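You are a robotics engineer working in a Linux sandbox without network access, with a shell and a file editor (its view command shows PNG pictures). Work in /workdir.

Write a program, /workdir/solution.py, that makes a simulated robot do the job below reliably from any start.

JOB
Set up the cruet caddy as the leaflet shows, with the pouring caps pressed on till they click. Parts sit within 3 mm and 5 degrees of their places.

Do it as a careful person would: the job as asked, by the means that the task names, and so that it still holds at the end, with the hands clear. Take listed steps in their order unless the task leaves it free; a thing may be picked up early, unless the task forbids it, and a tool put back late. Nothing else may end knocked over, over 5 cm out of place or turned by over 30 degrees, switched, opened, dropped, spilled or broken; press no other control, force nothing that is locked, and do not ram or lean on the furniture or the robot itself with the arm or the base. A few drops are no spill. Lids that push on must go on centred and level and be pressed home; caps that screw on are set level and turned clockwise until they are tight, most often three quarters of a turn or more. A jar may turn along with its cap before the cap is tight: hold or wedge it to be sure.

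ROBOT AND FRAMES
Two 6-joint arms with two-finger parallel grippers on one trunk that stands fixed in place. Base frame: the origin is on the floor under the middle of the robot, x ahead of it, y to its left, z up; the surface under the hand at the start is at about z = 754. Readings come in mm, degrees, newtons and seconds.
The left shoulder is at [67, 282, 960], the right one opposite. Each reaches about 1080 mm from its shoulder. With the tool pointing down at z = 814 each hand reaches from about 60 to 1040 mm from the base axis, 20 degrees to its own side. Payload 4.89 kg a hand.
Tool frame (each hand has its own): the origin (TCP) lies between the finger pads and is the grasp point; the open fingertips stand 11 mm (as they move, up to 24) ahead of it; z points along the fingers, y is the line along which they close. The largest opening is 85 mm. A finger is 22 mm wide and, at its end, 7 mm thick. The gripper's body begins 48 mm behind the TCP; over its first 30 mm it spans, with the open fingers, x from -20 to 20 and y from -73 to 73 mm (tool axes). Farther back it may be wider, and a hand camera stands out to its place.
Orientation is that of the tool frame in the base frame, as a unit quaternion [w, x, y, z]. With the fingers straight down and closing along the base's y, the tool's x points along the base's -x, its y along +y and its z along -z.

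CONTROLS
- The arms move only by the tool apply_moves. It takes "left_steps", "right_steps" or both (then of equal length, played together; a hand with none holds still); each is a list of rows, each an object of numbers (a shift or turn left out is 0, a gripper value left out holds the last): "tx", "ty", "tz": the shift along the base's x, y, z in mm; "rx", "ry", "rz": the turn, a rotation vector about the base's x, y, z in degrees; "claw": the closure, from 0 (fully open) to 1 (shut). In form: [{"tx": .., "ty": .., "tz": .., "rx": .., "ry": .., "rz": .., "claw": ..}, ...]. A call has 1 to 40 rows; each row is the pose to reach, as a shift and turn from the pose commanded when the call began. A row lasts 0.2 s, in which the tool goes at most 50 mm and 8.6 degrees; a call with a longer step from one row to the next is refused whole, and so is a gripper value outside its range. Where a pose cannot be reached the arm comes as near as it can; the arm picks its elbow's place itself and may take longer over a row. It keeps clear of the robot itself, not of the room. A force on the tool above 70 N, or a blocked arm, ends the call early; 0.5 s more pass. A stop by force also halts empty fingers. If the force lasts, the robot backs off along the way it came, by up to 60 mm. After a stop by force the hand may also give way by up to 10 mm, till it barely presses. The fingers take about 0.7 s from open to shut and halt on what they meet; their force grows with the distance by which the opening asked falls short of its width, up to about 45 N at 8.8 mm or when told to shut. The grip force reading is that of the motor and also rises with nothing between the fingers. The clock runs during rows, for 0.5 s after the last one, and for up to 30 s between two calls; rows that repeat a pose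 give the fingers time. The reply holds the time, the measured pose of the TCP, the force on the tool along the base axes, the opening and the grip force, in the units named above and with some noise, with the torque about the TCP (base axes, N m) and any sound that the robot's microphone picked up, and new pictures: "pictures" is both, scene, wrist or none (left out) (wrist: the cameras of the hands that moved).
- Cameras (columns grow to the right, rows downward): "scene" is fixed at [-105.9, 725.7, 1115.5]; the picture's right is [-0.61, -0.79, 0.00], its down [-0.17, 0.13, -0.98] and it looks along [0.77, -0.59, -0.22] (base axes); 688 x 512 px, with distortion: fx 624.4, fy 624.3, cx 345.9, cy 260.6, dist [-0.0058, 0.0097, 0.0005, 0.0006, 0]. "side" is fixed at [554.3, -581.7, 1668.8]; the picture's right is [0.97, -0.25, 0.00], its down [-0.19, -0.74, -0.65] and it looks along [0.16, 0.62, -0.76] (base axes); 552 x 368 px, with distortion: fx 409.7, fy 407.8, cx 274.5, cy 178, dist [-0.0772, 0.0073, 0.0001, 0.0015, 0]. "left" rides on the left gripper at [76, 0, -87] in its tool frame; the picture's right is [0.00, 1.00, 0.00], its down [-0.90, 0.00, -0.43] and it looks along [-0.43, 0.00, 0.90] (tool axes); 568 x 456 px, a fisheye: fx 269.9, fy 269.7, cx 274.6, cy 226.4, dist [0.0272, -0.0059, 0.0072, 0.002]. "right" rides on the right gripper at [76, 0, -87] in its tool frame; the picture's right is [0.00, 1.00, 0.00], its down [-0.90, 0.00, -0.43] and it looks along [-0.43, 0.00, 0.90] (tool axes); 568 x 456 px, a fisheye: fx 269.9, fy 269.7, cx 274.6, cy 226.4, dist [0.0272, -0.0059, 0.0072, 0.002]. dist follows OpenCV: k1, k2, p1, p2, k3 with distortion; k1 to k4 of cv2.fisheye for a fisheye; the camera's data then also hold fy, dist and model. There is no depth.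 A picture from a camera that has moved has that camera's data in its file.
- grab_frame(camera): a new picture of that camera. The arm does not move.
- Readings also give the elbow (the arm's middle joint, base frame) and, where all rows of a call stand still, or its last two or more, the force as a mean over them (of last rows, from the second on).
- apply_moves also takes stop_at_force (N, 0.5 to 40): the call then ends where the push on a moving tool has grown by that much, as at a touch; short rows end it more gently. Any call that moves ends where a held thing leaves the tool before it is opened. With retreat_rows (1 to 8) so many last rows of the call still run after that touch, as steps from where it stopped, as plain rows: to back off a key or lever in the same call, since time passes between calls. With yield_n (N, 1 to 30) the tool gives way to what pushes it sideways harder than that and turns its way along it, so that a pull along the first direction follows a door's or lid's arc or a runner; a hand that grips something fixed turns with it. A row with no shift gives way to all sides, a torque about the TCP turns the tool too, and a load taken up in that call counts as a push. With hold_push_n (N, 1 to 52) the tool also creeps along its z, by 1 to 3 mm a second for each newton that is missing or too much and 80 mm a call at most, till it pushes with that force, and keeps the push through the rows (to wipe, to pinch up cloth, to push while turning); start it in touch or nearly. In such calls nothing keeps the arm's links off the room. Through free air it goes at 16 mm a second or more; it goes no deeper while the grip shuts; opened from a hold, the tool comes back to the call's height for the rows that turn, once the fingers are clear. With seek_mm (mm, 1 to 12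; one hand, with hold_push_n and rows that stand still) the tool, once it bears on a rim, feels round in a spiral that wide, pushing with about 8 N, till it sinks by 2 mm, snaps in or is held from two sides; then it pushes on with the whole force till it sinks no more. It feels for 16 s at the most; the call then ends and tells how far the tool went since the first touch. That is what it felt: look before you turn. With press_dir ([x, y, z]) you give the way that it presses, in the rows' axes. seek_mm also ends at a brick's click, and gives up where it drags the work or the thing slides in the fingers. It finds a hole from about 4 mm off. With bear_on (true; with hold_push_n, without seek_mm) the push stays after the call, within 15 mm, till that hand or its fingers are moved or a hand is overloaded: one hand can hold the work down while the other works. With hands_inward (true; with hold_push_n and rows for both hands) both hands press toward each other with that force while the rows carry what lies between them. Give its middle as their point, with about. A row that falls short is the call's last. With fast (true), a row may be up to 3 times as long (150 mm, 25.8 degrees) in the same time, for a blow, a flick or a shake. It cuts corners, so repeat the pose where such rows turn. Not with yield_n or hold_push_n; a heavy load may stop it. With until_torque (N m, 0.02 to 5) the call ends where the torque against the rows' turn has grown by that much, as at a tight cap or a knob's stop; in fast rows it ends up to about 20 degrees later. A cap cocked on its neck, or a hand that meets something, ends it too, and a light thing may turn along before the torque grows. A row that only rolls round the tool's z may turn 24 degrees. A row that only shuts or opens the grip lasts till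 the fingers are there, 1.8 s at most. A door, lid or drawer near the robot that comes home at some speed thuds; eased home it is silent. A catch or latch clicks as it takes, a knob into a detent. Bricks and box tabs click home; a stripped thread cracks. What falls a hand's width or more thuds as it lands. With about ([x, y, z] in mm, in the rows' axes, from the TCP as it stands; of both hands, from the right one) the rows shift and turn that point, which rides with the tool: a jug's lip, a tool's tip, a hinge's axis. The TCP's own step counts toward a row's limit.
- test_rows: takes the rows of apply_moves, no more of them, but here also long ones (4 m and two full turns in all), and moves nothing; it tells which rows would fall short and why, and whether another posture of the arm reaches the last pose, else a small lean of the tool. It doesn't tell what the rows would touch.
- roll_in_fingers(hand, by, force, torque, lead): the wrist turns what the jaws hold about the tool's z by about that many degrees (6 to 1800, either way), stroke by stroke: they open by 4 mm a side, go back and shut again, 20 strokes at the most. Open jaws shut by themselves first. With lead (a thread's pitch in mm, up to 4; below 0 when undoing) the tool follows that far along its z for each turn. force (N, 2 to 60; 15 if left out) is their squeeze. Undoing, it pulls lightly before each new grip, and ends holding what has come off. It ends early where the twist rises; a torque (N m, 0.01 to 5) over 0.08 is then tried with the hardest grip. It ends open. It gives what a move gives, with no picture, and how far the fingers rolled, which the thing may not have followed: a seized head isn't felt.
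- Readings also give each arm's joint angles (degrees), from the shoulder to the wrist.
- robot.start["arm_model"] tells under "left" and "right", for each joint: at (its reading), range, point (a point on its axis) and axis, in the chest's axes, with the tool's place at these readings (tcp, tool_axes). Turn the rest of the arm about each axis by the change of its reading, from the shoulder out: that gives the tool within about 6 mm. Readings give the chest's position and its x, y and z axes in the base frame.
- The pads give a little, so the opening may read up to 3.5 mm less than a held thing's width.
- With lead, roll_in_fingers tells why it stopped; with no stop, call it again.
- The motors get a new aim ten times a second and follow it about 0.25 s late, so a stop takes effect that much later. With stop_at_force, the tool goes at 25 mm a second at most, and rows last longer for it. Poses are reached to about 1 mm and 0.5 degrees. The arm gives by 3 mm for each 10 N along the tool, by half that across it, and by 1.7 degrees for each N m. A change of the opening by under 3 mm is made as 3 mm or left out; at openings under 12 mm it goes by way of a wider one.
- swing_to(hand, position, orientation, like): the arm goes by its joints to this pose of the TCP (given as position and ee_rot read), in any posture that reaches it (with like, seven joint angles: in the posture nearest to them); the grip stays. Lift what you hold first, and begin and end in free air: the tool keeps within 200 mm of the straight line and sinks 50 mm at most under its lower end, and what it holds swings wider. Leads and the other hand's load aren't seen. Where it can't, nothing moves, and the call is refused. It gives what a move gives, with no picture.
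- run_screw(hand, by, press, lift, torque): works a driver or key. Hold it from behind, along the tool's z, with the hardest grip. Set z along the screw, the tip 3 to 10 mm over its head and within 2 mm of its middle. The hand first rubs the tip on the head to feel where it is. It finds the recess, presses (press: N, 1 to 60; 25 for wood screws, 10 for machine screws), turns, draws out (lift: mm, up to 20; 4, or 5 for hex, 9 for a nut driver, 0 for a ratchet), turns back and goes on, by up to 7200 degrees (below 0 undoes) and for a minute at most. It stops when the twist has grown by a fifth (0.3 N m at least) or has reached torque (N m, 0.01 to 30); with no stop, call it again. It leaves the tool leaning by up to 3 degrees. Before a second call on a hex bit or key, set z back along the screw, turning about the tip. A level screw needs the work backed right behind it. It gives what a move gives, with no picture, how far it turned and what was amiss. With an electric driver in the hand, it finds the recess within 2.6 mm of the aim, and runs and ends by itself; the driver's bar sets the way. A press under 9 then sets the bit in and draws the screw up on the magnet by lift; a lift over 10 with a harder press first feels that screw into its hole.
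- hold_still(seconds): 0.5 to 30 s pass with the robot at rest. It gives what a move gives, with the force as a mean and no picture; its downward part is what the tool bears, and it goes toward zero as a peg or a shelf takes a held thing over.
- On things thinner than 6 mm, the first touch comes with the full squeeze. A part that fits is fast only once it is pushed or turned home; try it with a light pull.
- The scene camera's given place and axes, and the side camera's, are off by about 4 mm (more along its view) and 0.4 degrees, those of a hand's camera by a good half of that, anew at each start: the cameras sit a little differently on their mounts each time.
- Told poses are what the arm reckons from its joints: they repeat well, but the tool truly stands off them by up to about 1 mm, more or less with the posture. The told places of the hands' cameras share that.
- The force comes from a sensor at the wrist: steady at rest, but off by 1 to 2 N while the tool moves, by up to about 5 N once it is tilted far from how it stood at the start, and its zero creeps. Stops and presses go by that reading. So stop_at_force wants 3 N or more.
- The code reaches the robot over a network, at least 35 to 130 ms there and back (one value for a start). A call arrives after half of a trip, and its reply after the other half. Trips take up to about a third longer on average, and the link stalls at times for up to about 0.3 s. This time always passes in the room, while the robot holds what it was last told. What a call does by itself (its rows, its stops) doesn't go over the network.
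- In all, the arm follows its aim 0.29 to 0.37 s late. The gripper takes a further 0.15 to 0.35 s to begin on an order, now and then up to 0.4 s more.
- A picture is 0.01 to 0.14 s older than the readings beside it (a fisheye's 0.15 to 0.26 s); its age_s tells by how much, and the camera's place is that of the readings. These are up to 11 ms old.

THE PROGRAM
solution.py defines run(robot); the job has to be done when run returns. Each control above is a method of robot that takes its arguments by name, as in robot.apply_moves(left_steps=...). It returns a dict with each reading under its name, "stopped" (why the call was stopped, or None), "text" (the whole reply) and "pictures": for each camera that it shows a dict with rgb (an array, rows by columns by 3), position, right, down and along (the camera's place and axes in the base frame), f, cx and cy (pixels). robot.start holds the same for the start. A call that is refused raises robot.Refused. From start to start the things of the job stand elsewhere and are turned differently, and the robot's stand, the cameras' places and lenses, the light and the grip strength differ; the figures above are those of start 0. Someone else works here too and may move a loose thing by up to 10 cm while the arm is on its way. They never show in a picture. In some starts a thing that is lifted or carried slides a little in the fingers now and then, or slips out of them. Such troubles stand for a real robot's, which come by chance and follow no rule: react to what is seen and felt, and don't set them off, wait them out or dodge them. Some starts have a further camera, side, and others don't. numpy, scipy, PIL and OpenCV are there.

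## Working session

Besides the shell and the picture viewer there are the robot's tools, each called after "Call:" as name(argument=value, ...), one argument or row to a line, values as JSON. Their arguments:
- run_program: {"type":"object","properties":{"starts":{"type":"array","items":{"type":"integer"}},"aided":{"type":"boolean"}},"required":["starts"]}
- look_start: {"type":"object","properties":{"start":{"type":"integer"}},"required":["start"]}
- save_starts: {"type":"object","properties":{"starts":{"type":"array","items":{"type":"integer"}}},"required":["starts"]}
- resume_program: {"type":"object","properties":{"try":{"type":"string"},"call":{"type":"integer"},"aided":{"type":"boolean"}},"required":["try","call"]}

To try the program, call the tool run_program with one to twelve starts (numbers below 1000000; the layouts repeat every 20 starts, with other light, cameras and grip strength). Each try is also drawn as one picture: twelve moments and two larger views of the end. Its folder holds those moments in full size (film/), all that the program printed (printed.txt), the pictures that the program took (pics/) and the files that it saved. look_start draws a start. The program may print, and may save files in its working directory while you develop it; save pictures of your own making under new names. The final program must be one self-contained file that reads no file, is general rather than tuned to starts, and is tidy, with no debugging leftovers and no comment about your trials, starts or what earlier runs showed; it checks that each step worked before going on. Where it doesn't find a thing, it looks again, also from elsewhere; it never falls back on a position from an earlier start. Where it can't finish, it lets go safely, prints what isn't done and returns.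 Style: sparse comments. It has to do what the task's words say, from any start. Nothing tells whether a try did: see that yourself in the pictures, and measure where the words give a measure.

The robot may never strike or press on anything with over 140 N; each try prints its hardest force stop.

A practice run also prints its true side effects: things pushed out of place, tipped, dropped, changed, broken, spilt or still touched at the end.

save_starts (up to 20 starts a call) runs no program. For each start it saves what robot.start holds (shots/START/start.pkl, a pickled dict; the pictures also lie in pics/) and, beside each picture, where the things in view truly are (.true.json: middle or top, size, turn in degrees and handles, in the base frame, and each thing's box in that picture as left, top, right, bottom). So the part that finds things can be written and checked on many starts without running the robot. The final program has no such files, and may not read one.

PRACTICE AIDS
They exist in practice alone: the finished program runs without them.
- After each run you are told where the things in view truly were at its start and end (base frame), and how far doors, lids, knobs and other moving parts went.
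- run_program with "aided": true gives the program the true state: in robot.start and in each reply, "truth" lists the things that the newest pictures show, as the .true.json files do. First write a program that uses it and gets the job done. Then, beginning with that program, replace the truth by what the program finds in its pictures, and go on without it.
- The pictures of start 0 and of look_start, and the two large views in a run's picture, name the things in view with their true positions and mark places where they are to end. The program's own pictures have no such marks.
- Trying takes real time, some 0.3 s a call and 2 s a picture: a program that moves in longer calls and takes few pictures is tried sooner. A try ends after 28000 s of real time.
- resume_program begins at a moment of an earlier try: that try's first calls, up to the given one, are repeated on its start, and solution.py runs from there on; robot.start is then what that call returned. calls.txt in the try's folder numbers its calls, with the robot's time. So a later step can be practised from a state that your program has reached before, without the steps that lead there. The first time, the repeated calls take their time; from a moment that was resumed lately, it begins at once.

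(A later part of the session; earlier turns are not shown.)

Call:
run_program(
  starts=[3],
  aided=true,
)

```text
start 3: the program ran to its end; ended at 333 s after 146 calls; force stops 0; side effects: none; picture: runs/005_start3/film.png
truly, at the start (base frame, mm): cruet caddy middle [529.0, 5.0, 766.0], turned -71.0 degrees; long divider middle [539.0, 306.0, 777.0], turned -71.0 degrees; short divider middle [460.0, 279.0, 777.0], turned -71.0 degrees; number sign middle [720.0, 402.0, 821.0], turned -89.0 degrees; soy cruet middle [648.0, -153.0, 793.0], turned -81.0 degrees; vinegar cruet middle [720.0, -187.0, 793.0], turned -174.0 degrees; chilli pot middle [718.0, -399.0, 773.0], turned -49.0 degrees; chilli pot lid middle [840.0, -220.0, 758.0], turned -109.0 degrees; wipes carton middle [809.0, -106.0, 781.0], turned 171.0 degrees; pouring cap middle [636.0, -307.0, 756.0], turned -78.0 degrees; pouring cap middle [783.0, 39.0, 756.0], turned -87.0 degrees; divider rest middle [499.0, 292.0, 754.0], turned -71.0 degrees; sign rest middle [720.0, 402.0, 754.0], turned -89.0 degrees
truly, at the end (base frame, mm): cruet caddy middle [529.0, 5.0, 766.0], turned -71.0 degrees; long divider middle [520.0, 2.0, 777.0], turned -71.0 degrees; short divider middle [515.0, 15.0, 777.0], turned -161.0 degrees; number sign middle [595.0, 28.0, 821.0], turned 109.0 degrees; soy cruet middle [535.0, 59.0, 801.0], turned -70.0 degrees; vinegar cruet middle [473.0, 36.0, 801.0], turned -150.0 degrees; chilli pot middle [718.0, -399.0, 773.0], turned -49.0 degrees; chilli pot lid middle [840.0, -220.0, 758.0], turned -109.0 degrees; wipes carton middle [809.0, -106.0, 781.0], turned 171.0 degrees; pouring cap middle [636.0, -307.0, 756.0], turned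 -78.0 degrees; pouring cap middle [473.0, 36.0, 854.0], turned -111.0 degrees; divider rest middle [499.0, 292.0, 754.0], turned -71.0 degrees

    self.put_in(part, plan)
    ~~~~~~~~~~~^^^^^^^^^^^^
  File "solution.py", line 1043, in put_in
    arm.lift(45)
    ~~~~~~~~^^^^
  File "solution.py", line 713, in lift
    self.go(self.within_reach(raised(self.pose, by)), step)
    ~~~~~~~^^^^^^^^^^^^^^^^^^^^^^^^^^^^^^^^^^^^^^^^^^^^^^^^
  File "solution.py", line 710, in go
    self.follow(self.line(self.pose, end, step))
    ~~~~~~~~~~~^^^^^^^^^^^^^^^^^^^^^^^^^^^^^^^^^
  File "solution.py", line 707, in follow
    raise Trouble(f"the {self.name} arm fell short: {self.reply['stopped']}")
<run_path>.Trouble: the left arm fell short: None
```

```bash
cd /workdir; cat $(ls -d runs/* | tail -1)/log.txt | cut -c1-260
```

```text
[26] calib left <-0.89 -2.09 1.45 | 0.12 0.04 -0.13> 1.00 <519.22 2.06 742.54 | -0.00 0.00 -70.78>
[33] calib right <0.78 4.74 2.83 | -0.29 0.13 -0.03> 1.00 <528.80 5.58 743.32 | 0.03 -0.01 -70.76>
[33] found long divider 0.89 <538.94 306.28 750.60 | 0.00 0.00 -70.92>
[33] found number sign 0.88 <719.17 402.32 751.27 | -0.00 -0.00 91.18>
[33] found short divider 0.90 <459.52 278.61 750.89 | -0.00 0.00 109.06>
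[33] found vinegar cruet 0.86 <720.33 -187.06 743.23 | -0.00 -0.00 -1.35>
[33] found soy cruet 0.77 <648.32 -153.08 743.05 | 0.00 -0.00 -3.57>
[33] found wipes carton 0.97 <808.58 -106.29 743.28 | -0.00 0.00 170.77>
[33] found chilli pot 0.83 <717.81 -398.53 742.92 | 0.00 0.00 132.23>
[33] found pot lid 0.92 <840.77 -219.25 743.03 | 0.00 0.00 71.18>
[33] found blue cap 0.90 <783.23 39.61 743.17 | 0.00 0.00 4.58>
[33] found red cap 0.92 <635.76 -307.16 743.05 | 0.00 0.00 10.04>
[33] == long divider (7.80 left)
[36] seen <538.54 306.64 750.30 | -0.01 -0.00 -70.89> 0.96
[38] seen <538.71 306.24 749.37 | -0.01 -0.01 -70.89> 0.96
[41] grip 6.00 (0.14 -0.03 0.89) 28.70
[42] off <0.48 0.26 -0.73 | 0.07 0.10 0.16>
[42] load <-0.32 0.07 1.23 | -0.01 0.50 -0.02> (59.04 0.94 1.00) (58.82 0.99 1.00) 6.00
[45] load <0.03 0.07 0.95 | -0.06 0.21 -0.00> (59.04 0.96 1.00) (58.96 0.99 1.00) 6.00
[45] host caddy <-0.07 -0.27 -0.39 | 0.02 -0.02 -0.07> 0.89
[47] load <0.12 0.08 0.94 | -0.06 0.02 -0.02> (59.04 0.93 1.00) (59.02 0.95 1.00) 6.00
[47] host caddy <-0.03 -0.01 -0.11 | -0.01 -0.03 0.02> 0.92
[49]   * {'stopped': "stopped in row 30 (left hand): the force on the tool changed by as much as was asked; the commanded pose now lies on the row's line, as far along as the tool got", 'stopped in row 30 (left hand)': "the force on the tool changed by as much
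[49] lowered True -3.70 (-0.40 0.30 2.00) stopped in row 30 (left hand): the force on the tool changed by as much as was asked; the commanded pose now lies on the row's line, as far along as the tool got
[52] placed <-1.53 1.01 -4.34 | 0.69 1.95 -0.04> 0.94
[52] == short divider (17.80 right)
[55] seen <459.53 279.03 751.02 | -0.01 0.01 -70.73> 0.98
[57] seen <459.39 279.23 751.28 | -0.01 0.02 -70.73> 0.96
[60] grip 6.00 (0.14 0.02 0.32) 29.10
[61] off <0.22 -0.02 0.31 | -0.16 -0.25 0.34>
[61] load <0.35 -0.08 -0.55 | -0.05 -0.46 0.13> (48.67 0.98 1.00) (47.84 1.00 1.00) 6.00
[64] load <-1.01 0.03 1.03 | -0.29 -2.60 0.13> (48.68 0.72 1.00) (44.06 0.82 1.00) 6.00
[64] host caddy <-0.20 0.51 0.67 | 0.05 0.01 0.09> 0.90
[66] load <0.01 -0.15 2.90 | 0.04 1.04 0.11> (48.66 0.81 1.00) (49.45 0.87 1.00) 6.00
[66] host caddy <0.32 -0.16 0.29 | 0.09 -0.00 -0.01> 0.91
[68]   * {'stopped': "stopped in row 30 (right hand): the force on the tool changed by as much as was asked; the commanded pose now lies on the row's line, as far along as the tool got", 'stopped in row 30 (right hand)': "the force on the tool changed by as mu
[68] lowered True -2.20 (-0.30 0.30 1.70) stopped in row 30 (right hand): the force on the tool changed by as much as was asked; the commanded pose now lies on the row's line, as far along as the tool got
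[71] placed <-2.48 -0.52 -5.51 | -0.94 2.03 0.02> 0.93
[71] == number sign (8.01 left)
[74] seen <719.55 402.30 750.88 | -0.00 0.00 91.25> 0.96
[76] seen <719.52 402.45 750.39 | 0.01 -0.00 91.23> 0.97
[79] grip 8.10 (-0.01 -0.24 0.47) 29.70
[80] off <-0.36 -0.18 0.03 | -0.29 0.28 -0.24>
[80] load <-0.37 0.03 1.26 | -0.11 -0.36 -0.01> (55.23 1.00 1.00) (53.15 1.00 1.00) 8.10
[83] load <-0.67 -0.03 1.09 | 0.06 0.35 0.05> (59.23 0.95 0.98) (60.20 0.98 0.99) 8.10
[83] host caddy <0.24 -0.12 -0.90 | 0.02 0.02 -0.09> 0.98
[85] load <-0.31 -0.08 1.25 | 0.07 0.83 0.19> (59.25 0.95 1.00) (60.92 0.96 1.00) 8.10
[85] host caddy <-0.25 -0.18 -0.27 | 0.00 0.03 0.01> 0.98
[87]   * {'stopped': "stopped in row 30 (left hand): the force on the tool changed by as much as was asked; the commanded pose now lies on the row's line, as far along as the tool got", 'stopped in row 30 (left hand)': "the force on the tool changed by as much
[87] lowered True -2.10 (0.50 0.10 0.80) stopped in row 30 (left hand): the force on the tool changed by as much as was asked; the commanded pose now lies on the row's line, as far along as the tool got
[90] placed <0.23 -1.14 -2.44 | -0.66 0.12 -0.39> 0.95
[90] == vinegar cruet (10.79 right)
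[93] seen <720.78 -186.94 742.94 | 0.09 -0.00 -171.34> 0.96
[95] seen <720.61 -187.00 743.23 | 0.21 -0.01 -169.63> 0.89
[98] grip 48.80 (-0.16 0.75 0.44) 27.20
[99] off <0.12 0.50 -0.40 | -0.06 0.06 -0.18>
[99] load <1.10 0.07 -2.26 | -0.01 -0.68 0.00> (192.01 0.73 0.64) (189.80 0.79 0.66) 48.80
[102] load <0.97 -0.01 -1.76 | -0.03 -0.26 -0.00> (192.03 0.74 0.65) (190.19 0.79 0.65) 48.80
[102] host caddy <-0.22 0.42 0.43 | 0.01 0.00 0.00> 0.91
[104] load <0.99 -0.05 -1.93 | 0.02 -0.30 -0.00> (192.02 0.75 0.62) (189.20 0.80 0.61) 48.80
[104] host caddy <-0.01 0.00 0.22 | 0.00 0.01 -0.01> 0.86
[106]   * {'stopped': "stopped in row 35 (right hand): the force on the tool changed by as much as was asked; the commanded pose now lies on the row's line, as far along as the tool got", 'stopped in row 35 (right hand)': "the force on the tool changed by as m
[106] lowered True -1.50 (-0.10 0.30 0.00) stopped in row 35 (right hand): the force on the tool changed by as much as was asked; the commanded pose now lies on the row's line, as far along as the tool got
[109] placed <0.76 0.13 -0.18 | -0.05 0.12 13.34> 0.83
[109] == soy cruet (12.47 right)
[111] seen <648.65 -152.74 741.98 | -0.01 -0.02 6.39> 0.83
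[113] seen <648.74 -152.85 741.64 | -0.01 -0.03 8.84> 0.77
[116] grip 48.80 (-0.19 0.53 0.32) 26.80
[117] off <-0.29 0.20 0.24 | -0.14 -0.01 -0.17>
[117] load <0.42 -0.06 -1.70 | -0.01 -1.31 -0.00> (189.77 0.60 0.66) (190.68 0.70 0.66) 48.80
[120] load <0.54 0.05 -1.72 | -0.16 -0.21 -0.00> (189.77 0.71 0.64) (188.15 0.80 0.63) 48.80
[120] host caddy <-0.23 -0.10 -0.16 | -0.00 0.00 0.11> 0.81
[122] load <1.14 0.03 -2.46 | -0.11 -0.41 -0.00> (189.77 0.70 0.64) (187.03 0.82 0.63) 48.80
[122] host caddy <0.31 0.02 0.24 | -0.01 -0.01 0.01> 0.85
[124]   * {'stopped': "stopped in row 35 (right hand): the force on the tool changed by as much as was asked; the commanded pose now lies on the row's line, as far along as the tool got", 'stopped in row 35 (right hand)': "the force on the tool changed by as m
[124] lowered True -3.30 (-0.10 0.40 0.60) stopped in row 35 (right hand): the force on the tool changed by as much as was asked; the commanded pose now lies on the row's line, as far along as the tool got
[127] placed <-2.26 0.02 -0.13 | -0.20 -0.06 -5.87> 0.53
[127] == blue cap (8.78 left)
[130] seen <783.38 38.94 741.99 | 0.01 0.01 -12.12> 0.72
[132] seen <783.56 39.31 742.35 | 0.02 0.03 -17.09> 0.84
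[135] grip 34.00 (0.28 0.28 0.77) 26.80
[136] off <0.19 0.49 -0.20 | 0.25 -0.11 0.14>
[136] load <-0.80 -0.04 1.20 | 0.10 3.23 -0.01> (93.00 0.85 0.89) (93.00 0.92 0.89) 34.00
[139] load <-0.06 -0.02 0.06 | 0.18 1.24 -0.00> (93.00 0.87 1.00) (93.00 0.89 1.00) 34.00
[139] host caddy <0.36 -0.41 -0.33 | 0.04 -0.04 -0.10> 0.98
[139] host vinegar cruet <-0.59 -0.72 -0.00 | 0.00 -0.00 -0.01> 0.77
[141] load <-0.39 -0.02 0.62 | 0.08 1.58 -0.00> (93.00 0.85 1.00) (93.00 0.88 1.00) 34.00
[141] host caddy <0.02 0.32 -0.41 | 0.07 -0.04 0.01> 0.97
[141] host vinegar cruet <0.03 0.05 0.01 | -0.00 -0.00 0.02> 0.72
[143]   * {'stopped': "stopped in row 18 (left hand): the force on the tool changed by as much as was asked; the commanded pose now lies on the row's line, as far along as the tool got", 'stopped in row 18 (left hand)': "the force on the tool changed by as muc
[143] lowered True 1.30 (0.60 0.10 2.00) stopped in row 18 (left hand): the force on the tool changed by as much as was asked; the commanded pose now lies on the row's line, as far along as the tool got
[144]   * {'heard': 'snap'}
[144] pressed -12.80 (-3.47 1.71 32.66) None
[146] Traceback (most recent call last):
  File "solution.py", line 1100, in run
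    _run(_Spy(robot))
    ~~~~^^^^^^^^^^^^^
  File "solution.py", line 1066, in run
    Job(robot).work()
    ~~~~~~~~~~~~~~~^^
  File "solution.py", line 1060, in work
    self.put_in(part, plan)
    ~~~~~~~~~~~^^^^^^^^^^^^
  File "solution.py", line 1043, in put_in
    arm.lift(45)
    ~~~~~~~~^^^^
  File "solution.py", line 713, in lift
    self.go(self.within_reach(raised(self.pose, by)), step)
    ~~~~~~~^^^^^^^^^^^^^^^^^^^^^^^^^^^^^^^^^^^^^^^^^^^^^^^^
  File "solution.py", line 710, in go
    self.follow(self.line(self.pose, end, step))
    ~~~~~~~~~~~^^^^^^^^^^^^^^^^^^^^^^^^^^^^^^^^^
  File "solution.py", line 707, in follow
    raise Trouble(f"the {self.name} arm fell short: {self.reply['stopped']}")
<run_path>.Trouble: the left arm fell short: None

[146] cpu 17.47
```

```bash
cd /workdir && ls && cat build.sh && cat src/p1_geom.py
```

```text
build.sh
data
explore_base.py
m1.py
m2.py
m3.py
m4.py
m5.py
m6.py
m7.py
meas.py
pics
runs
shots
solution.py
src
start0
t_detect.py
t_lib.py
truth.py
v
cat src/p1_geom.py src/p2_vision.py src/p3_arm.py src/p4_job.py src/debug.py > solution.py; python3 -c "
import solution"
"""Sets up the cruet caddy: dividers, sign, cruets, caps, pot, wipes and lid.

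Every thing has a small solid model. Colour and outline find it in the hand cameras' pictures, an
edge fit gives its pose, and the same models keep the hands clear. Lengths are in mm, angles in
degrees, poses are 4 x 4 matrices.
"""
import collections
import functools
import itertools

import cv2
import numpy as np
from scipy.spatial.transform import Rotation

UP = np.array([0.0, 0.0, 1.0])


# ---------------------------------------------------------------- frames

def frame(x=0.0, y=0.0, z=0.0, rx=0.0, ry=0.0, rz=0.0):
    pose = np.eye(4)
    pose[:3, :3] = cv2.Rodrigues(np.radians(np.array([rx, ry, rz], float)))[0]
    pose[:3, 3] = x, y, z
    return pose


def inv(pose):
    return np.linalg.inv(pose)


def apply(pose, points):
    return points @ pose[:3, :3].T + pose[:3, 3]


def turn_of(pose):
    return Rotation.from_matrix(pose[:3, :3]).as_rotvec(degrees=True)


def moved(pose, shift=(0, 0, 0), turn=(0, 0, 0), about=None):
    """The pose turned about a point (its own origin by default) and shifted, in base axes."""
    about = pose[:3, 3] if about is None else about
    return frame(*(about + shift), *turn) @ frame(*-about) @ pose


def raised(pose, by):
    return frame(z=by) @ pose


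def norm(vectors):
    return np.sqrt(np.sum(np.square(vectors), axis=-1))


def unit(vectors):
    return vectors / (norm(vectors)[..., None] + 1e-12)


def angle(a, b):
    return np.degrees(np.arccos(np.clip(unit(a) @ unit(b), -1, 1)))


def wrap(degrees):
    return (degrees + 180) % 360 - 180


def ramp(value, zero, one):
    return np.clip((value - zero) / (one - zero), 0, 1)


def spaced(low, high, step):
    count = max(1, round((high - low) / step))
    return low + (np.arange(count) + 0.5) * (high - low) / count


# ---------------------------------------------------------------- shapes

def box(half_x, half_y, bottom, top, x=0.0, y=0.0):
    return np.array([[x - half_x, y - half_y, bottom], [x + half_x, y + half_y, top]], float)


def carve(block, *holes):
    """What the holes leave of a box, as a list of boxes."""
    pieces = [block]
    for hole in holes:
        kept = []
        for piece in pieces:
            if (piece[0] >= hole[1]).any() or (piece[1] <= hole[0]).any():
                kept.append(piece)
                continue
            for axis, end in itertools.product((2, 1, 0), (0, 1)):
                if piece[0, axis] < hole[end, axis] < piece[1, axis]:
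                    kept.append(piece.copy())
                    kept[-1][1 - end, axis] = piece[end, axis] = hole[end, axis]
        pieces = kept
    return pieces


def box_distance(points, boxes):
    out = np.maximum(boxes[:, 0] - points[:, None], points[:, None] - boxes[:, 1])
    return (norm(np.maximum(out, 0)) + np.minimum(out.max(2), 0)).min(1)


def ray_spans(points, rays, boxes):
    """Where each ray, from 0 to 1, enters and leaves each box."""
    rays = np.where(np.abs(rays) < 1e-9, 1e-9, rays)[:, None]
    a, b = (boxes[:, 0] - points[:, None]) / rays, (boxes[:, 1] - points[:, None]) / rays
    return np.maximum(np.minimum(a, b).max(2), 0), np.minimum(np.maximum(a, b).min(2), 1)


class Shape:
    """Boxes and a turned part, given as (radius, height) pairs. The origin is under its middle."""

    def __init__(self, boxes=(), profile=(), bores=()):
        self.boxes = np.array(boxes, float).reshape(-1, 2, 3)
        self.profile = np.array(profile, float).reshape(-1, 2)
        self.bores = bores
        self.round = not len(boxes)
        corners = list(self.boxes.reshape(-1, 3))
        corners += [(s * r, s * r, z) for r, z in profile for s in (-1, 1)]
        self.bounds = np.array([np.min(corners, 0), np.max(corners, 0)])
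        self.centre = self.bounds.mean(0)
        self.size = self.bounds[1] - self.bounds[0]
        self.radius = norm(self.size) / 2

    def distance(self, points):
        """Distance from the surface, negative inside."""
        out = np.full(len(points), np.inf)
        if len(self.boxes):
            out = box_distance(points, self.boxes)
        if len(self.profile):
            radii, heights = self.profile.T
            line = np.vstack([(0, heights[0]), self.profile, (0, heights[-1])])
            spots = np.c_[norm(points[:, :2]), points[:, 2]]
            step, off = np.diff(line, axis=0), spots[:, None] - line[:-1]
            part = np.clip((off * step).sum(2) / norm(step) ** 2, 0, 1)
            gap = norm(off - part[..., None] * step).min(1)
            out = np.minimum(out, np.where(self.in_turned(points), -gap, gap))
        return out

    def in_turned(self, points):
        radii, heights = self.profile.T
        return norm(points[..., :2]) < np.interp(points[..., 2], heights, radii, 0, 0)

    def hides(self, points, eye):
        hidden = np.zeros(len(points), bool)
        enter, leave = ray_spans(points, eye - points, self.bounds[None])
        near = np.flatnonzero(enter < leave)
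        points, rays = points[near], eye - points[near]
        if len(near) and len(self.boxes):
            hidden[near] = np.less(*ray_spans(points, rays, self.boxes)).any(1)
        if len(near) and len(self.profile):
            steps = enter[near] + (leave - enter)[near] * np.linspace(0.1, 0.98, 14) ** 1.5
            hidden[near] |= self.in_turned(points[:, None] + steps[..., None] * rays[:, None]).any(1)
        return hidden

    def creases(self):
        """Rows of point, direction and outward normal along the sharp edges."""
        rows, axes, step = [], np.eye(3), np.clip(self.radius / 25, 1.5, 6)
        for piece, k, i, j in itertools.product(self.boxes, range(3), (0, 1), (0, 1)):
            u, v = axes[k - 2] * (2 * i - 1), axes[k - 1] * (2 * j - 1)
            points = piece[i] * abs(u) + piece[j] * abs(v)
            points = points + np.outer(spaced(*piece[:, k], step), axes[k])
            sides = np.array([u + v, u - v, v - u])
            free = np.array([self.distance(points + 0.1 * side) > 0 for side in sides]).T
            rows += [(p, axes[k], unit(f @ sides)) for p, f in zip(points, free) if f.sum() % 2]
        normals = np.vstack([(0, -1), self.flank_normals(), (0, 1)])
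        rings = [(*p, *unit(a + b)) for p, a, b in zip(self.profile, normals, normals[1:])
                 if a[0] * b[1] - a[1] * b[0] > 0.4]
        rings += [(r, z, 0, np.sign(z - self.centre[2])) for r, z in self.bores]
        for r, z, outward, upward in rings:
            for a in spaced(0, 2 * np.pi, step / r):
                e = np.array([np.cos(a), np.sin(a), 0])
                rows.append((r * e + z * UP, np.cross(UP, e), outward * e + upward * UP))
        return np.array(rows)

    def flank_normals(self):
        return unit(np.diff(self.profile, axis=0))[:, ::-1] * (1, -1)

    def edges(self, eye):
        """The creases and, as the eye sees it, the outline of the turned part."""
        rows = []
        for low, high, (outward, upward) in zip(self.profile, self.profile[1:], self.flank_normals()):
            cosine = (low[0] - upward * (eye[2] - low[1]) / outward) / (norm(eye[:2]) + 1e-9)
            for side in (-1, 1) if abs(cosine) < 1 else ():
                a = np.arctan2(eye[1], eye[0]) + side * np.arccos(cosine)
                plane = np.array([[np.cos(a), np.sin(a), 0], UP])
                along = unit(high - low)
                rows += [np.array([low + s * along, along, (outward, upward)]) @ plane
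                         for s in spaced(0, norm(high - low), 1.5)]
        return np.concatenate([self.creases, np.reshape(rows, (-1, 3, 3))]).transpose(1, 0, 2)

    def skin(self):
        """Points all over the surface."""
        points, step = [], np.clip(self.radius / 8, 4, 10)

        def span(low, high):
            return np.linspace(low, high, 2 + int(norm(np.atleast_1d(high - low)) / step))

        for piece in self.boxes:
            points += list(itertools.product(*(span(*ends) for ends in piece.T)))
        if len(self.profile):
            line = np.vstack([(1, self.profile[0, 1]), self.profile, (1, self.profile[-1, 1])])
            for r, z in np.vstack([span(a, b)[1:] for a, b in zip(line, line[1:])]):
                turns = np.linspace(0, 2 * np.pi, 4 * int(2 + 1.5 * r / step), endpoint=False)
                points += [(r * np.cos(a), r * np.sin(a), z) for a in turns]
        points = np.array(points)
        return points[self.distance(points) > -0.01]


def fingertip(opening):
    """How far ahead of the TCP the fingers end."""
    return np.sqrt(57.15 ** 2 - (opening / 2 - 6.2) ** 2) - 33.1


@functools.lru_cache(None)
def hand_shape(opening, margin=0.0):
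    """The gripper in the tool frame; with a margin, only what its own camera can see of it."""
    half, tip = opening / 2, fingertip(opening)
    boxes = [box(30, 42, -100, -61)]
    for s in (-1, 1):
        boxes += [box(11, 3.7, tip - 38, tip, y=s * (half + 3.7)),
                  box(7, 3.3, tip - 48, tip - 4, y=s * (half + 10.7)),
                  box(19.5, 7, tip - 62, tip - 46, y=s * (half + 7)),
                  box(19.5, 10, -78, tip - 58, y=s * (half * 0.7 + 8)),
                  box(14, 9, -78, tip - 46, y=s * (half + 23)),
                  box(14, 16, -100, tip - 72, y=s * (half * 0.4 + 41))]
    if margin:
        return Shape([piece + [[-margin], [margin]] for piece in boxes])
    return Shape(boxes + [box(34, 16, -125, -82, x=71), box(10, 22, -123, -83, x=-46)],
                 [(40, -195), (40, -100)])


RIM, FLOOR = 46, 10
CADDY = Shape(carve(box(89, 84.5, 0, RIM), box(79, 65, FLOOR, 99, y=-9.5), box(51, 4.5, FLOOR, 99, y=70),
                    box(83, 3.5, FLOOR, 99, y=-9.5), box(3.5, 69, FLOOR, 99, x=-14, y=-9.5)))
LONG_DIVIDER = Shape(carve(box(82.5, 3, 0, 52), box(3.5, 9, 26, 99, x=-14)))
SHORT_DIVIDER = Shape(carve(box(68.5, 3, 0, 52), box(3.5, 9, -9, 26)))
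SIGN = Shape([box(50, 4, 0, 140)])
CRUET = Shape(profile=[(24.3, 0.6), (24.4, 67.3), (12.5, 88), (12.3, 99.8)], bores=[(7.9, 100)])
CAP = Shape(profile=[(17, 0), (16.9, 16.3), (5, 19), (3.7, 25.8)])
POT = Shape(carve(box(39, 26, 0, 59.7), box(35.6, 22.6, 4, 99)))
LID = Shape([box(39, 26, 7, 11.2), box(35, 22, 0, 7)], [(7, 11.2), (9, 16), (10.4, 28.2)])
CARTON = Shape([box(40, 25, 0, 75)])
LEAFLET = Shape([box(210, 1, 0, 297, y=1)])
LEAFLET_LEAN = frame(rx=-27)
EASEL = Shape([box(205, 90, 0, 6, y=103), box(205, 55, 0, 90, y=110), box(205, 22, 0, 180, y=122)])
REST_FLOOR = 8


def rest_shape(plate):
    """The base and the rails that hold a plate, in the plate's frame."""
    rails = [box(50, 3, 0, 14, y=s * (plate.size[1] / 2 + 3.6)) for s in (-1, 1)]
    return Shape(rails + [box(60 if plate is SIGN else 95, 30, -REST_FLOOR, -0.5)])


class Thing:
    def __init__(self, name, shape, colour=None, pose=None):
        self.name, self.shape, self.colour, self.pose = name, shape, colour, pose

    def at(self, pose):
        return Thing(self.name, self.shape, self.colour, pose)

    @property
    def centre(self):
        return apply(self.pose, self.shape.centre)

    @property
    def skin(self):
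        return apply(self.pose, self.shape.skin)

    def hides(self, points, eye):
        back = inv(self.pose)
        return self.shape.hides(apply(back, points), apply(back, eye))


def clearance(points, things, enough=25.0):
    """The least distance from the points to the things, up to what is enough."""
    low, high = points.min(0), points.max(0)
    for thing in things:
        centre, bounds = thing.centre, thing.shape.bounds
        if norm(np.clip(centre, low, high) - centre) < thing.shape.radius + enough:
            local, reach = apply(inv(thing.pose), points), max(enough, 0)
            local = local[((local > bounds[0] - reach) & (local < bounds[1] + reach)).all(1)]
            if len(local):
                enough = min(enough, thing.shape.distance(local).min())
    return enough
```

```bash
cd /workdir && cat src/p2_vision.py
```

```text
# ---------------------------------------------------------------- seeing

class Camera:
    """A hand camera. `fix` and `zoom` correct the place and the focal length that it is said to have."""

    def __init__(self):
        self.fix, self.zoom, self.mounts = np.eye(4), 1.0, []

    @property
    def mount(self):
        mean = np.mean(self.mounts, axis=0)
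        return frame(*mean[:3, 3], *turn_of(mean))


class View:
    """One picture of a hand camera."""

    def __init__(self, camera, picture, tool, opening):
        self.camera, self.lens, self.opening = camera, picture, opening
        axes = np.c_[picture["right"], picture["down"], picture["along"]]
        self.told = frame(*picture["position"], *turn_of(axes))
        camera.mounts.append(inv(tool) @ self.told)
        self.image = cv2.GaussianBlur(np.asarray(picture["rgb"], np.float32), (0, 0), 0.7)
        middle = cv2.blur(self.image[60:260, 100:460], (1, 3))
        self.grain = max(0.8, np.median(norm(np.diff(middle, axis=1))))

    @property
    def pose(self):
        return self.told @ self.camera.fix

    @property
    def eye(self):
        return self.pose[:3, 3]

    @property
    def tool(self):
        return self.told @ inv(self.camera.mount)

    def project(self, points):
        local, lens = apply(inv(self.pose), points), self.lens
        off = norm(local[..., :2]) + 1e-9
        bearing = np.minimum(np.arctan2(off, local[..., 2]), 1.5)
        scale = bearing * np.polyval([*lens["dist"][::-1], 1], bearing ** 2) * self.camera.zoom / off
        return local[..., :2] * scale[..., None] * (lens["f"], lens["fy"]) + (lens["cx"], lens["cy"])

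    def shows(self, points, things, hand_margin=2.5):
        pixels, eye = self.project(points), self.eye
        seen = ((pixels > 6) & (pixels < np.subtract(self.image.shape[1::-1], 7))).all(1)
        seen &= norm(pixels - (self.lens["cx"], self.lens["cy"])) < 1.04 * self.lens["f"]
        hand = Thing("hand", hand_shape(round(self.opening), hand_margin), pose=self.tool)
        for thing in [hand, *things]:
            seen[seen] = ~thing.hides(points[seen], eye)
        return seen

    def tones(self):
        """Redness, blueness and lightness of each pixel, and those of the table."""
        r, g, b = np.log(cv2.GaussianBlur(self.image, (0, 0), 0.7) + 8).transpose(2, 0, 1)
        tones = np.dstack([r - g, b - g, (r + g + b) / 3])
        some = tones[70:250:3, 50:500:3].reshape(-1, 3)
        bluish = some[:, 1] - some[:, 0]
        return tones, np.median(some[bluish >= min(0.1, np.percentile(bluish, 90))], axis=0)

    def has_colour(self, colour, pixels):
        tones, (table_red, table_blue, table_light) = self.tones
        red, blue, light = np.moveaxis(sample(tones, pixels), -1, 0)
        light = light - table_light
        if colour == "wood":
            return ramp(red - blue, 0.08, 0.2) * ramp(red, 0.55, 0.42) * ramp(red, -0.1, -0.03)
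        if colour == "orange":
            return ramp(red, 0.25, 0.38) * ramp(red, 1.0, 0.85) * ramp(blue, -0.1, -0.25)
        if colour == "red":
            return ramp(red, 0.4, 0.6) * ramp(red + 0.3 * blue, 0.42, 0.6)
        if colour == "blue":
            return ramp(blue - table_blue, 0.1, 0.22)
        if colour == "green":
            return ramp(table_blue - blue, 0.03, 0.08) * ramp(-red - blue, 0.06, 0.14) * ramp(red, 0.04, -0.02)
        grey = ramp(np.hypot(red, blue), 0.36, 0.24)
        if colour == "white":
            return grey * ramp(light + 2 * (red - blue - table_red + table_blue), 0.15, 0.4) * ramp(light, -0.3, 0)
        return ramp(light, -0.25, -0.5) * np.maximum(grey, ramp(light, -0.5, -0.8)) * ramp(red, 0.35, 0.2)

    def edge_offsets(self, pixels, normals, reach):
        """How far along each normal the likeliest edge lies, and its contrast over the grain."""
        steps = np.arange(-reach - 1, reach + 1.01, 0.5)
        line = pixels[:, None] + steps[:, None] * normals[:, None]
        aside = (normals[:, ::-1] * (1, -1))[:, None]
        strip = sum(sample(self.image, line + k * aside, cv2.INTER_CUBIC) for k in (-1, 0, 1)) / 3
        slope, steps = norm(strip[:, 2:] - strip[:, :-2]) / self.grain, steps[2:-2]
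        before, here, after = slope[:, :-2], slope[:, 1:-1], slope[:, 2:]
        peaks = here * ((here >= before) & (here >= after))
        best = np.argmax(peaks / (peaks + 8) * np.exp(-0.5 * (steps / reach) ** 2), axis=1)
        at = np.arange(len(best)), best
        bend = before[at] - 2 * here[at] + after[at] - 1e-6
        return steps[best] + 0.25 * np.clip((before[at] - after[at]) / bend, -1, 1), peaks[at]

    def match(self, points, directions, reach):
        """For edge points: pixels per mm of their motion, offset in pixels, weight, pixels per zoom."""
        pixels = self.project(points)
        along = (self.project(points + 0.1 * directions) - pixels) / 0.1
        normals = unit(along[:, ::-1] * (1, -1))
        offsets, contrast = self.edge_offsets(pixels, normals, reach)
        shifts = self.project(points[:, None] + 0.1 * np.eye(3)) - pixels[:, None]
        gains = (shifts * normals[:, None]).sum(2) / 0.1
        outward = ((pixels - (self.lens["cx"], self.lens["cy"])) * normals).sum(1)
        return Matches(points, gains, offsets, ramp(contrast, 1.8, 5), np.minimum(norm(along), 1), outward)


Matches = collections.namedtuple("Matches", "points gains offsets contrast length outward")


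def sample(image, pixels, how=cv2.INTER_LINEAR):
    grid = np.asarray(pixels, np.float32).reshape(-1, pixels.shape[-2], 2)
    out = cv2.remap(image, grid, None, how, borderMode=cv2.BORDER_REPLICATE)
    return out.reshape(pixels.shape[:-1] + image.shape[2:])


def visible_edges(thing, view, others):
    """Points and directions of the edges that the view shows, in the thing's frame."""
    points, directions, outward = thing.shape.edges(apply(inv(thing.pose), view.eye))
    seen = view.shows(apply(thing.pose, points + 0.4 * outward), [thing, *others])
    return points[seen], directions[seen]


def match_edges(pose, edges, view, reach):
    return view.match(apply(pose, edges[0]), edges[1] @ pose[:3, :3].T, reach)


def motion_rows(found, pivot):
    """Pixels that each match moves per mm and degree of a motion in the pivot's axes."""
    turning = np.radians(np.cross(found.points - pivot[:3, 3], found.gains))
    return np.c_[found.gains @ pivot[:3, :3], turning @ pivot[:3, :3]]


def robust_step(rows, offsets, weights, scale, slack, so_far):
    """Least squares that ignores outliers, with a prior of the given slack about zero."""
    prior, step = np.asarray(slack, float) ** -2, np.zeros(len(slack))
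    for width in (4, 2, 1.4, 1, 1, 1):
        weighted = rows.T * weights / (1 + ((offsets - rows @ step) / (scale * width)) ** 2)
        step = np.linalg.solve(weighted @ rows + np.diag(prior), weighted @ offsets - prior * so_far)
    return step


ON_TABLE = (20, 20, 0.3, 0.02, 0.02, 20)
COARSE, FINE = (7, 5, 3, 2, 2), (3, 2, 1.5)


def fit(thing, views, others=(), slack=ON_TABLE, reaches=COARSE, pivot=None):
    """The thing moved so that its edges lie on those in the pictures."""
    pivot = frame(*thing.centre) if pivot is None else pivot
    motion, now = np.zeros(6), thing
    for k, reach in enumerate(reaches):
        if k % 3 == 0:
            shown = [(visible_edges(now, view, others), view) for view in views]
        found = [match_edges(now.pose, edges, view, reach) for edges, view in shown if len(edges[0])]
        if not found:
            break
        found = Matches(*map(np.concatenate, zip(*found)))
        motion += robust_step(motion_rows(found, pivot), found.offsets, found.contrast * found.length,
                              reach / 4, slack, motion)
        now = thing.at(pivot @ frame(*motion) @ inv(pivot) @ thing.pose)
    return now


def evidence(thing, view, others):
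    """How much of the thing's edges the view should show, the share that it does, and that of its colour."""
    edges = visible_edges(thing, view, others)
    skin = thing.skin[::1 + len(thing.shape.skin) // 400]
    skin = skin[view.shows(skin + unit(view.eye - skin), [thing, *others])]
    if len(edges[0]) < 8 or len(skin) < 4:
        return 0.0, 0.0, 0.0
    found = match_edges(thing.pose, edges, view, 2.5)
    hits = ramp(found.contrast, 0, 0.5) * ramp(np.abs(found.offsets), 2.2, 0.7)
    inner = skin + 2 * unit(thing.centre - skin)
    return (found.length.sum(), np.average(hits, weights=found.length + 1e-9),
            view.has_colour(thing.colour, view.project(inner)).mean())


def likeness(thing, views, others=()):
    """From 0 to 1, how well the pictures bear out the thing at its pose."""
    amount, edges, colour = np.array([evidence(thing, view, others) for view in views]).T
    return (amount * edges * ramp(colour, 0.1, 0.6)).sum() / (amount.sum() + 3)


def outline(shape, stance):
    """Height, points and directions of the edges that stand out most from above in a stance."""
    eye = np.array([0.0, 0.01, 1e5])
    local_eye = apply(inv(stance), eye)
    points, directions, outward = shape.edges(local_eye)
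    seen = ~shape.hides(points + 0.4 * outward, local_eye)
    points, directions = apply(stance, points[seen]), directions[seen] @ stance[:3, :3].T
    level = np.abs(directions[:, 2]) < 0.3
    points, directions = points[level], directions[level]
    together = np.abs(points[:, 2] - points[:, 2:]) < 1.5
    counts = together.sum(1)
    rank = -points[:, 2] if shape is LEAFLET else points[:, 2] + 1000 * (counts > 0.85 * counts.max())
    chosen = together[np.argmax(rank)]
    return points[chosen, 2].mean(), points[chosen, :2], directions[chosen, :2]


def plan_view(views, colour, xs, ys, z, others):
    """The pictures laid over each other on a level plane: the colour's share and the edges' direction."""
    grid = np.dstack([*np.meshgrid(xs, ys), np.full((len(ys), len(xs)), z)])
    total, count = np.zeros(grid.shape, np.float32), np.zeros(grid.shape[:2], np.float32)
    for view in views:
        coarse = grid[2::4, 2::4]
        seen = view.shows(coarse.reshape(-1, 3), others, 4.0).reshape(coarse.shape[:2])
        weight = cv2.resize(np.float32(seen * (300 / norm(coarse - view.eye)) ** 2), count.shape[::-1])
        pixels = view.project(grid)
        flat = sample(view.image, pixels)
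        gx, gy = (cv2.Sobel(flat, -1, *order) / 8 for order in ((1, 0), (0, 1)))
        xx, yy, xy = (gx * gx).sum(2), (gy * gy).sum(2), (gx * gy).sum(2)
        power = xx + yy + (3 * view.grain) ** 2
        layers = np.dstack([view.has_colour(colour, pixels), (yy - xx) / power, -2 * xy / power])
        total += weight[..., None] * layers
        count += weight
    return total / (count[..., None] + 0.03)


def proposals(thing, stance, views, area, others, count=6, cell=2.5):
    """Poses at which the thing's colour and its outline in that stance show in the plan view."""
    z, points, directions = outline(thing.shape, stance)
    half = int(norm(points).max() / cell) + 6
    xs, ys = (np.arange(low - half * cell, high + half * cell, cell) for low, high in area)
    plan = plan_view(views, thing.colour, xs, ys, z, others)
    colour, edges = np.ascontiguousarray(plan[..., 0]), cv2.GaussianBlur(plan[..., 1:], (0, 0), 0.8)
    if thing.shape is LEAFLET:
        yaws = np.arange(-135, -45, 1.5)
    elif thing.shape.round:
        yaws = [0] if abs(stance[2, 2]) > 0.99 else np.arange(0, 360, 10)
    else:
        yaws = np.arange(0, 180, 3 if half > 28 else 5)
    scores = []
    for yaw in yaws:
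        spin = frame(rz=yaw)[:2, :2]
        cells, (dx, dy) = np.int32(np.round(points @ spin.T / cell)) + half, spin @ directions.T
        lines = np.zeros((2 * half + 1, 2 * half + 1, 2), np.float32)
        np.add.at(lines, (cells[:, 1], cells[:, 0]), np.c_[dx * dx - dy * dy, 2 * dx * dy] / len(dx))
        if thing.shape is LEAFLET:
            cells = cells + np.int32(np.round(3 * spin[:, 1]))
        face = cv2.fillConvexPoly(np.zeros(lines.shape[:2], np.float32), cv2.convexHull(cells), 1)
        scores.append(cv2.matchTemplate(colour, face / face.sum(), cv2.TM_CCORR)
                      * (0.1 + cv2.matchTemplate(edges, lines, cv2.TM_CCORR)))
    best, best_yaw = np.max(scores, 0), np.argmax(scores, 0)
    floor = max(0.02, 0.35 * best.max())
    for _ in range(count):
        row, col = np.unravel_index(np.argmax(best), best.shape)
        if best[row, col] < floor:
            return
        yield frame(xs[col + half], ys[row + half], rz=yaws[best_yaw[row, col]]) @ stance
        cv2.circle(best, (int(col), int(row)), max(6, half // 2), 0, -1)


def look_alikes(thing):
    """The poses that give the thing the same outline."""
    yaws = {CADDY: (0, 90, 180, 270), LONG_DIVIDER: (0, 180)}.get(thing.shape, (0,))
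    return [thing.at(thing.pose @ frame(rz=yaw)) for yaw in yaws]


def search(thing, stances, views, area, others, slack=ON_TABLE):
    """The best likeness of the thing within the area, and the thing at that pose."""
    best = 0.0, None
    for stance in stances:
        for pose in proposals(thing, stance, views, area, others):
            near = sorted(views, key=lambda view: norm(view.eye - pose[:3, 3]))[:6]
            for guess in look_alikes(thing.at(pose)):
                guess = fit(guess, near, others, slack, (18, 12) + COARSE if thing.shape is LEAFLET else COARSE)
                score = likeness(guess, near, others)
                if score > best[0] and clearance(0.4 * guess.skin + 0.6 * guess.centre, others, 0) > -1:
                    best = score, guess
    return best


PAD_EDGES = np.array([row for s in (-1, 1) for row in (
    [((x, s * 42.6, 10), (1, 0, 0)) for x in range(-8, 9, 2)]
    + [((-10.5, s * 42.6, z), (0, 0, 1)) for z in range(-20, 8, 3)]
    + [((9.5, s * y, 10), (0, 1, 0)) for y in (44.5, 45.5, 46.5, 47.5)])], float).transpose(1, 0, 2)


def calibrate(camera, views, things, others, reaches=(8, 6, 4, 3, 2, 2, 1.5)):
    """Corrects the camera by its own open fingers and by things seen from several sides."""
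    slack = [3] * 3 + [0.4] * 3 + [0.2] + [9, 9, 9, 0.05, 0.05, 9] * len(things)
    total = np.zeros(len(slack))
    for reach in reaches:
        blocks = []
        for view, k in itertools.product(views, range(-1, len(things))):
            if k < 0:
                found = match_edges(view.tool, PAD_EDGES, view, reach * (2 if reach > 4 else 1))
            else:
                edges = visible_edges(things[k], view, things[:k] + things[k + 1:] + others)
                if not len(edges[0]):
                    continue
                found = match_edges(things[k].pose, edges, view, reach)
            rows = np.zeros((len(found.points), len(slack)))
            rows[:, :6], rows[:, 6] = -motion_rows(found, view.pose), found.outward / 100
            if k >= 0:
                rows[:, 7 + 6 * k:13 + 6 * k] = motion_rows(found, frame(*things[k].centre))
            blocks.append((rows, found.offsets, found.contrast * found.length * (PADW if k < 0 else 1)))
        step = robust_step(*map(np.concatenate, zip(*blocks)), reach / 4, slack, total)
        total += step
        camera.fix, camera.zoom = camera.fix @ frame(*step[:6]), camera.zoom + step[6] / 100
        things = [thing.at(moved(thing.pose, motion[:3], motion[3:], thing.centre))
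                  for thing, motion in zip(things, step[7:].reshape(-1, 6))]
    return things


PADW = 1
```

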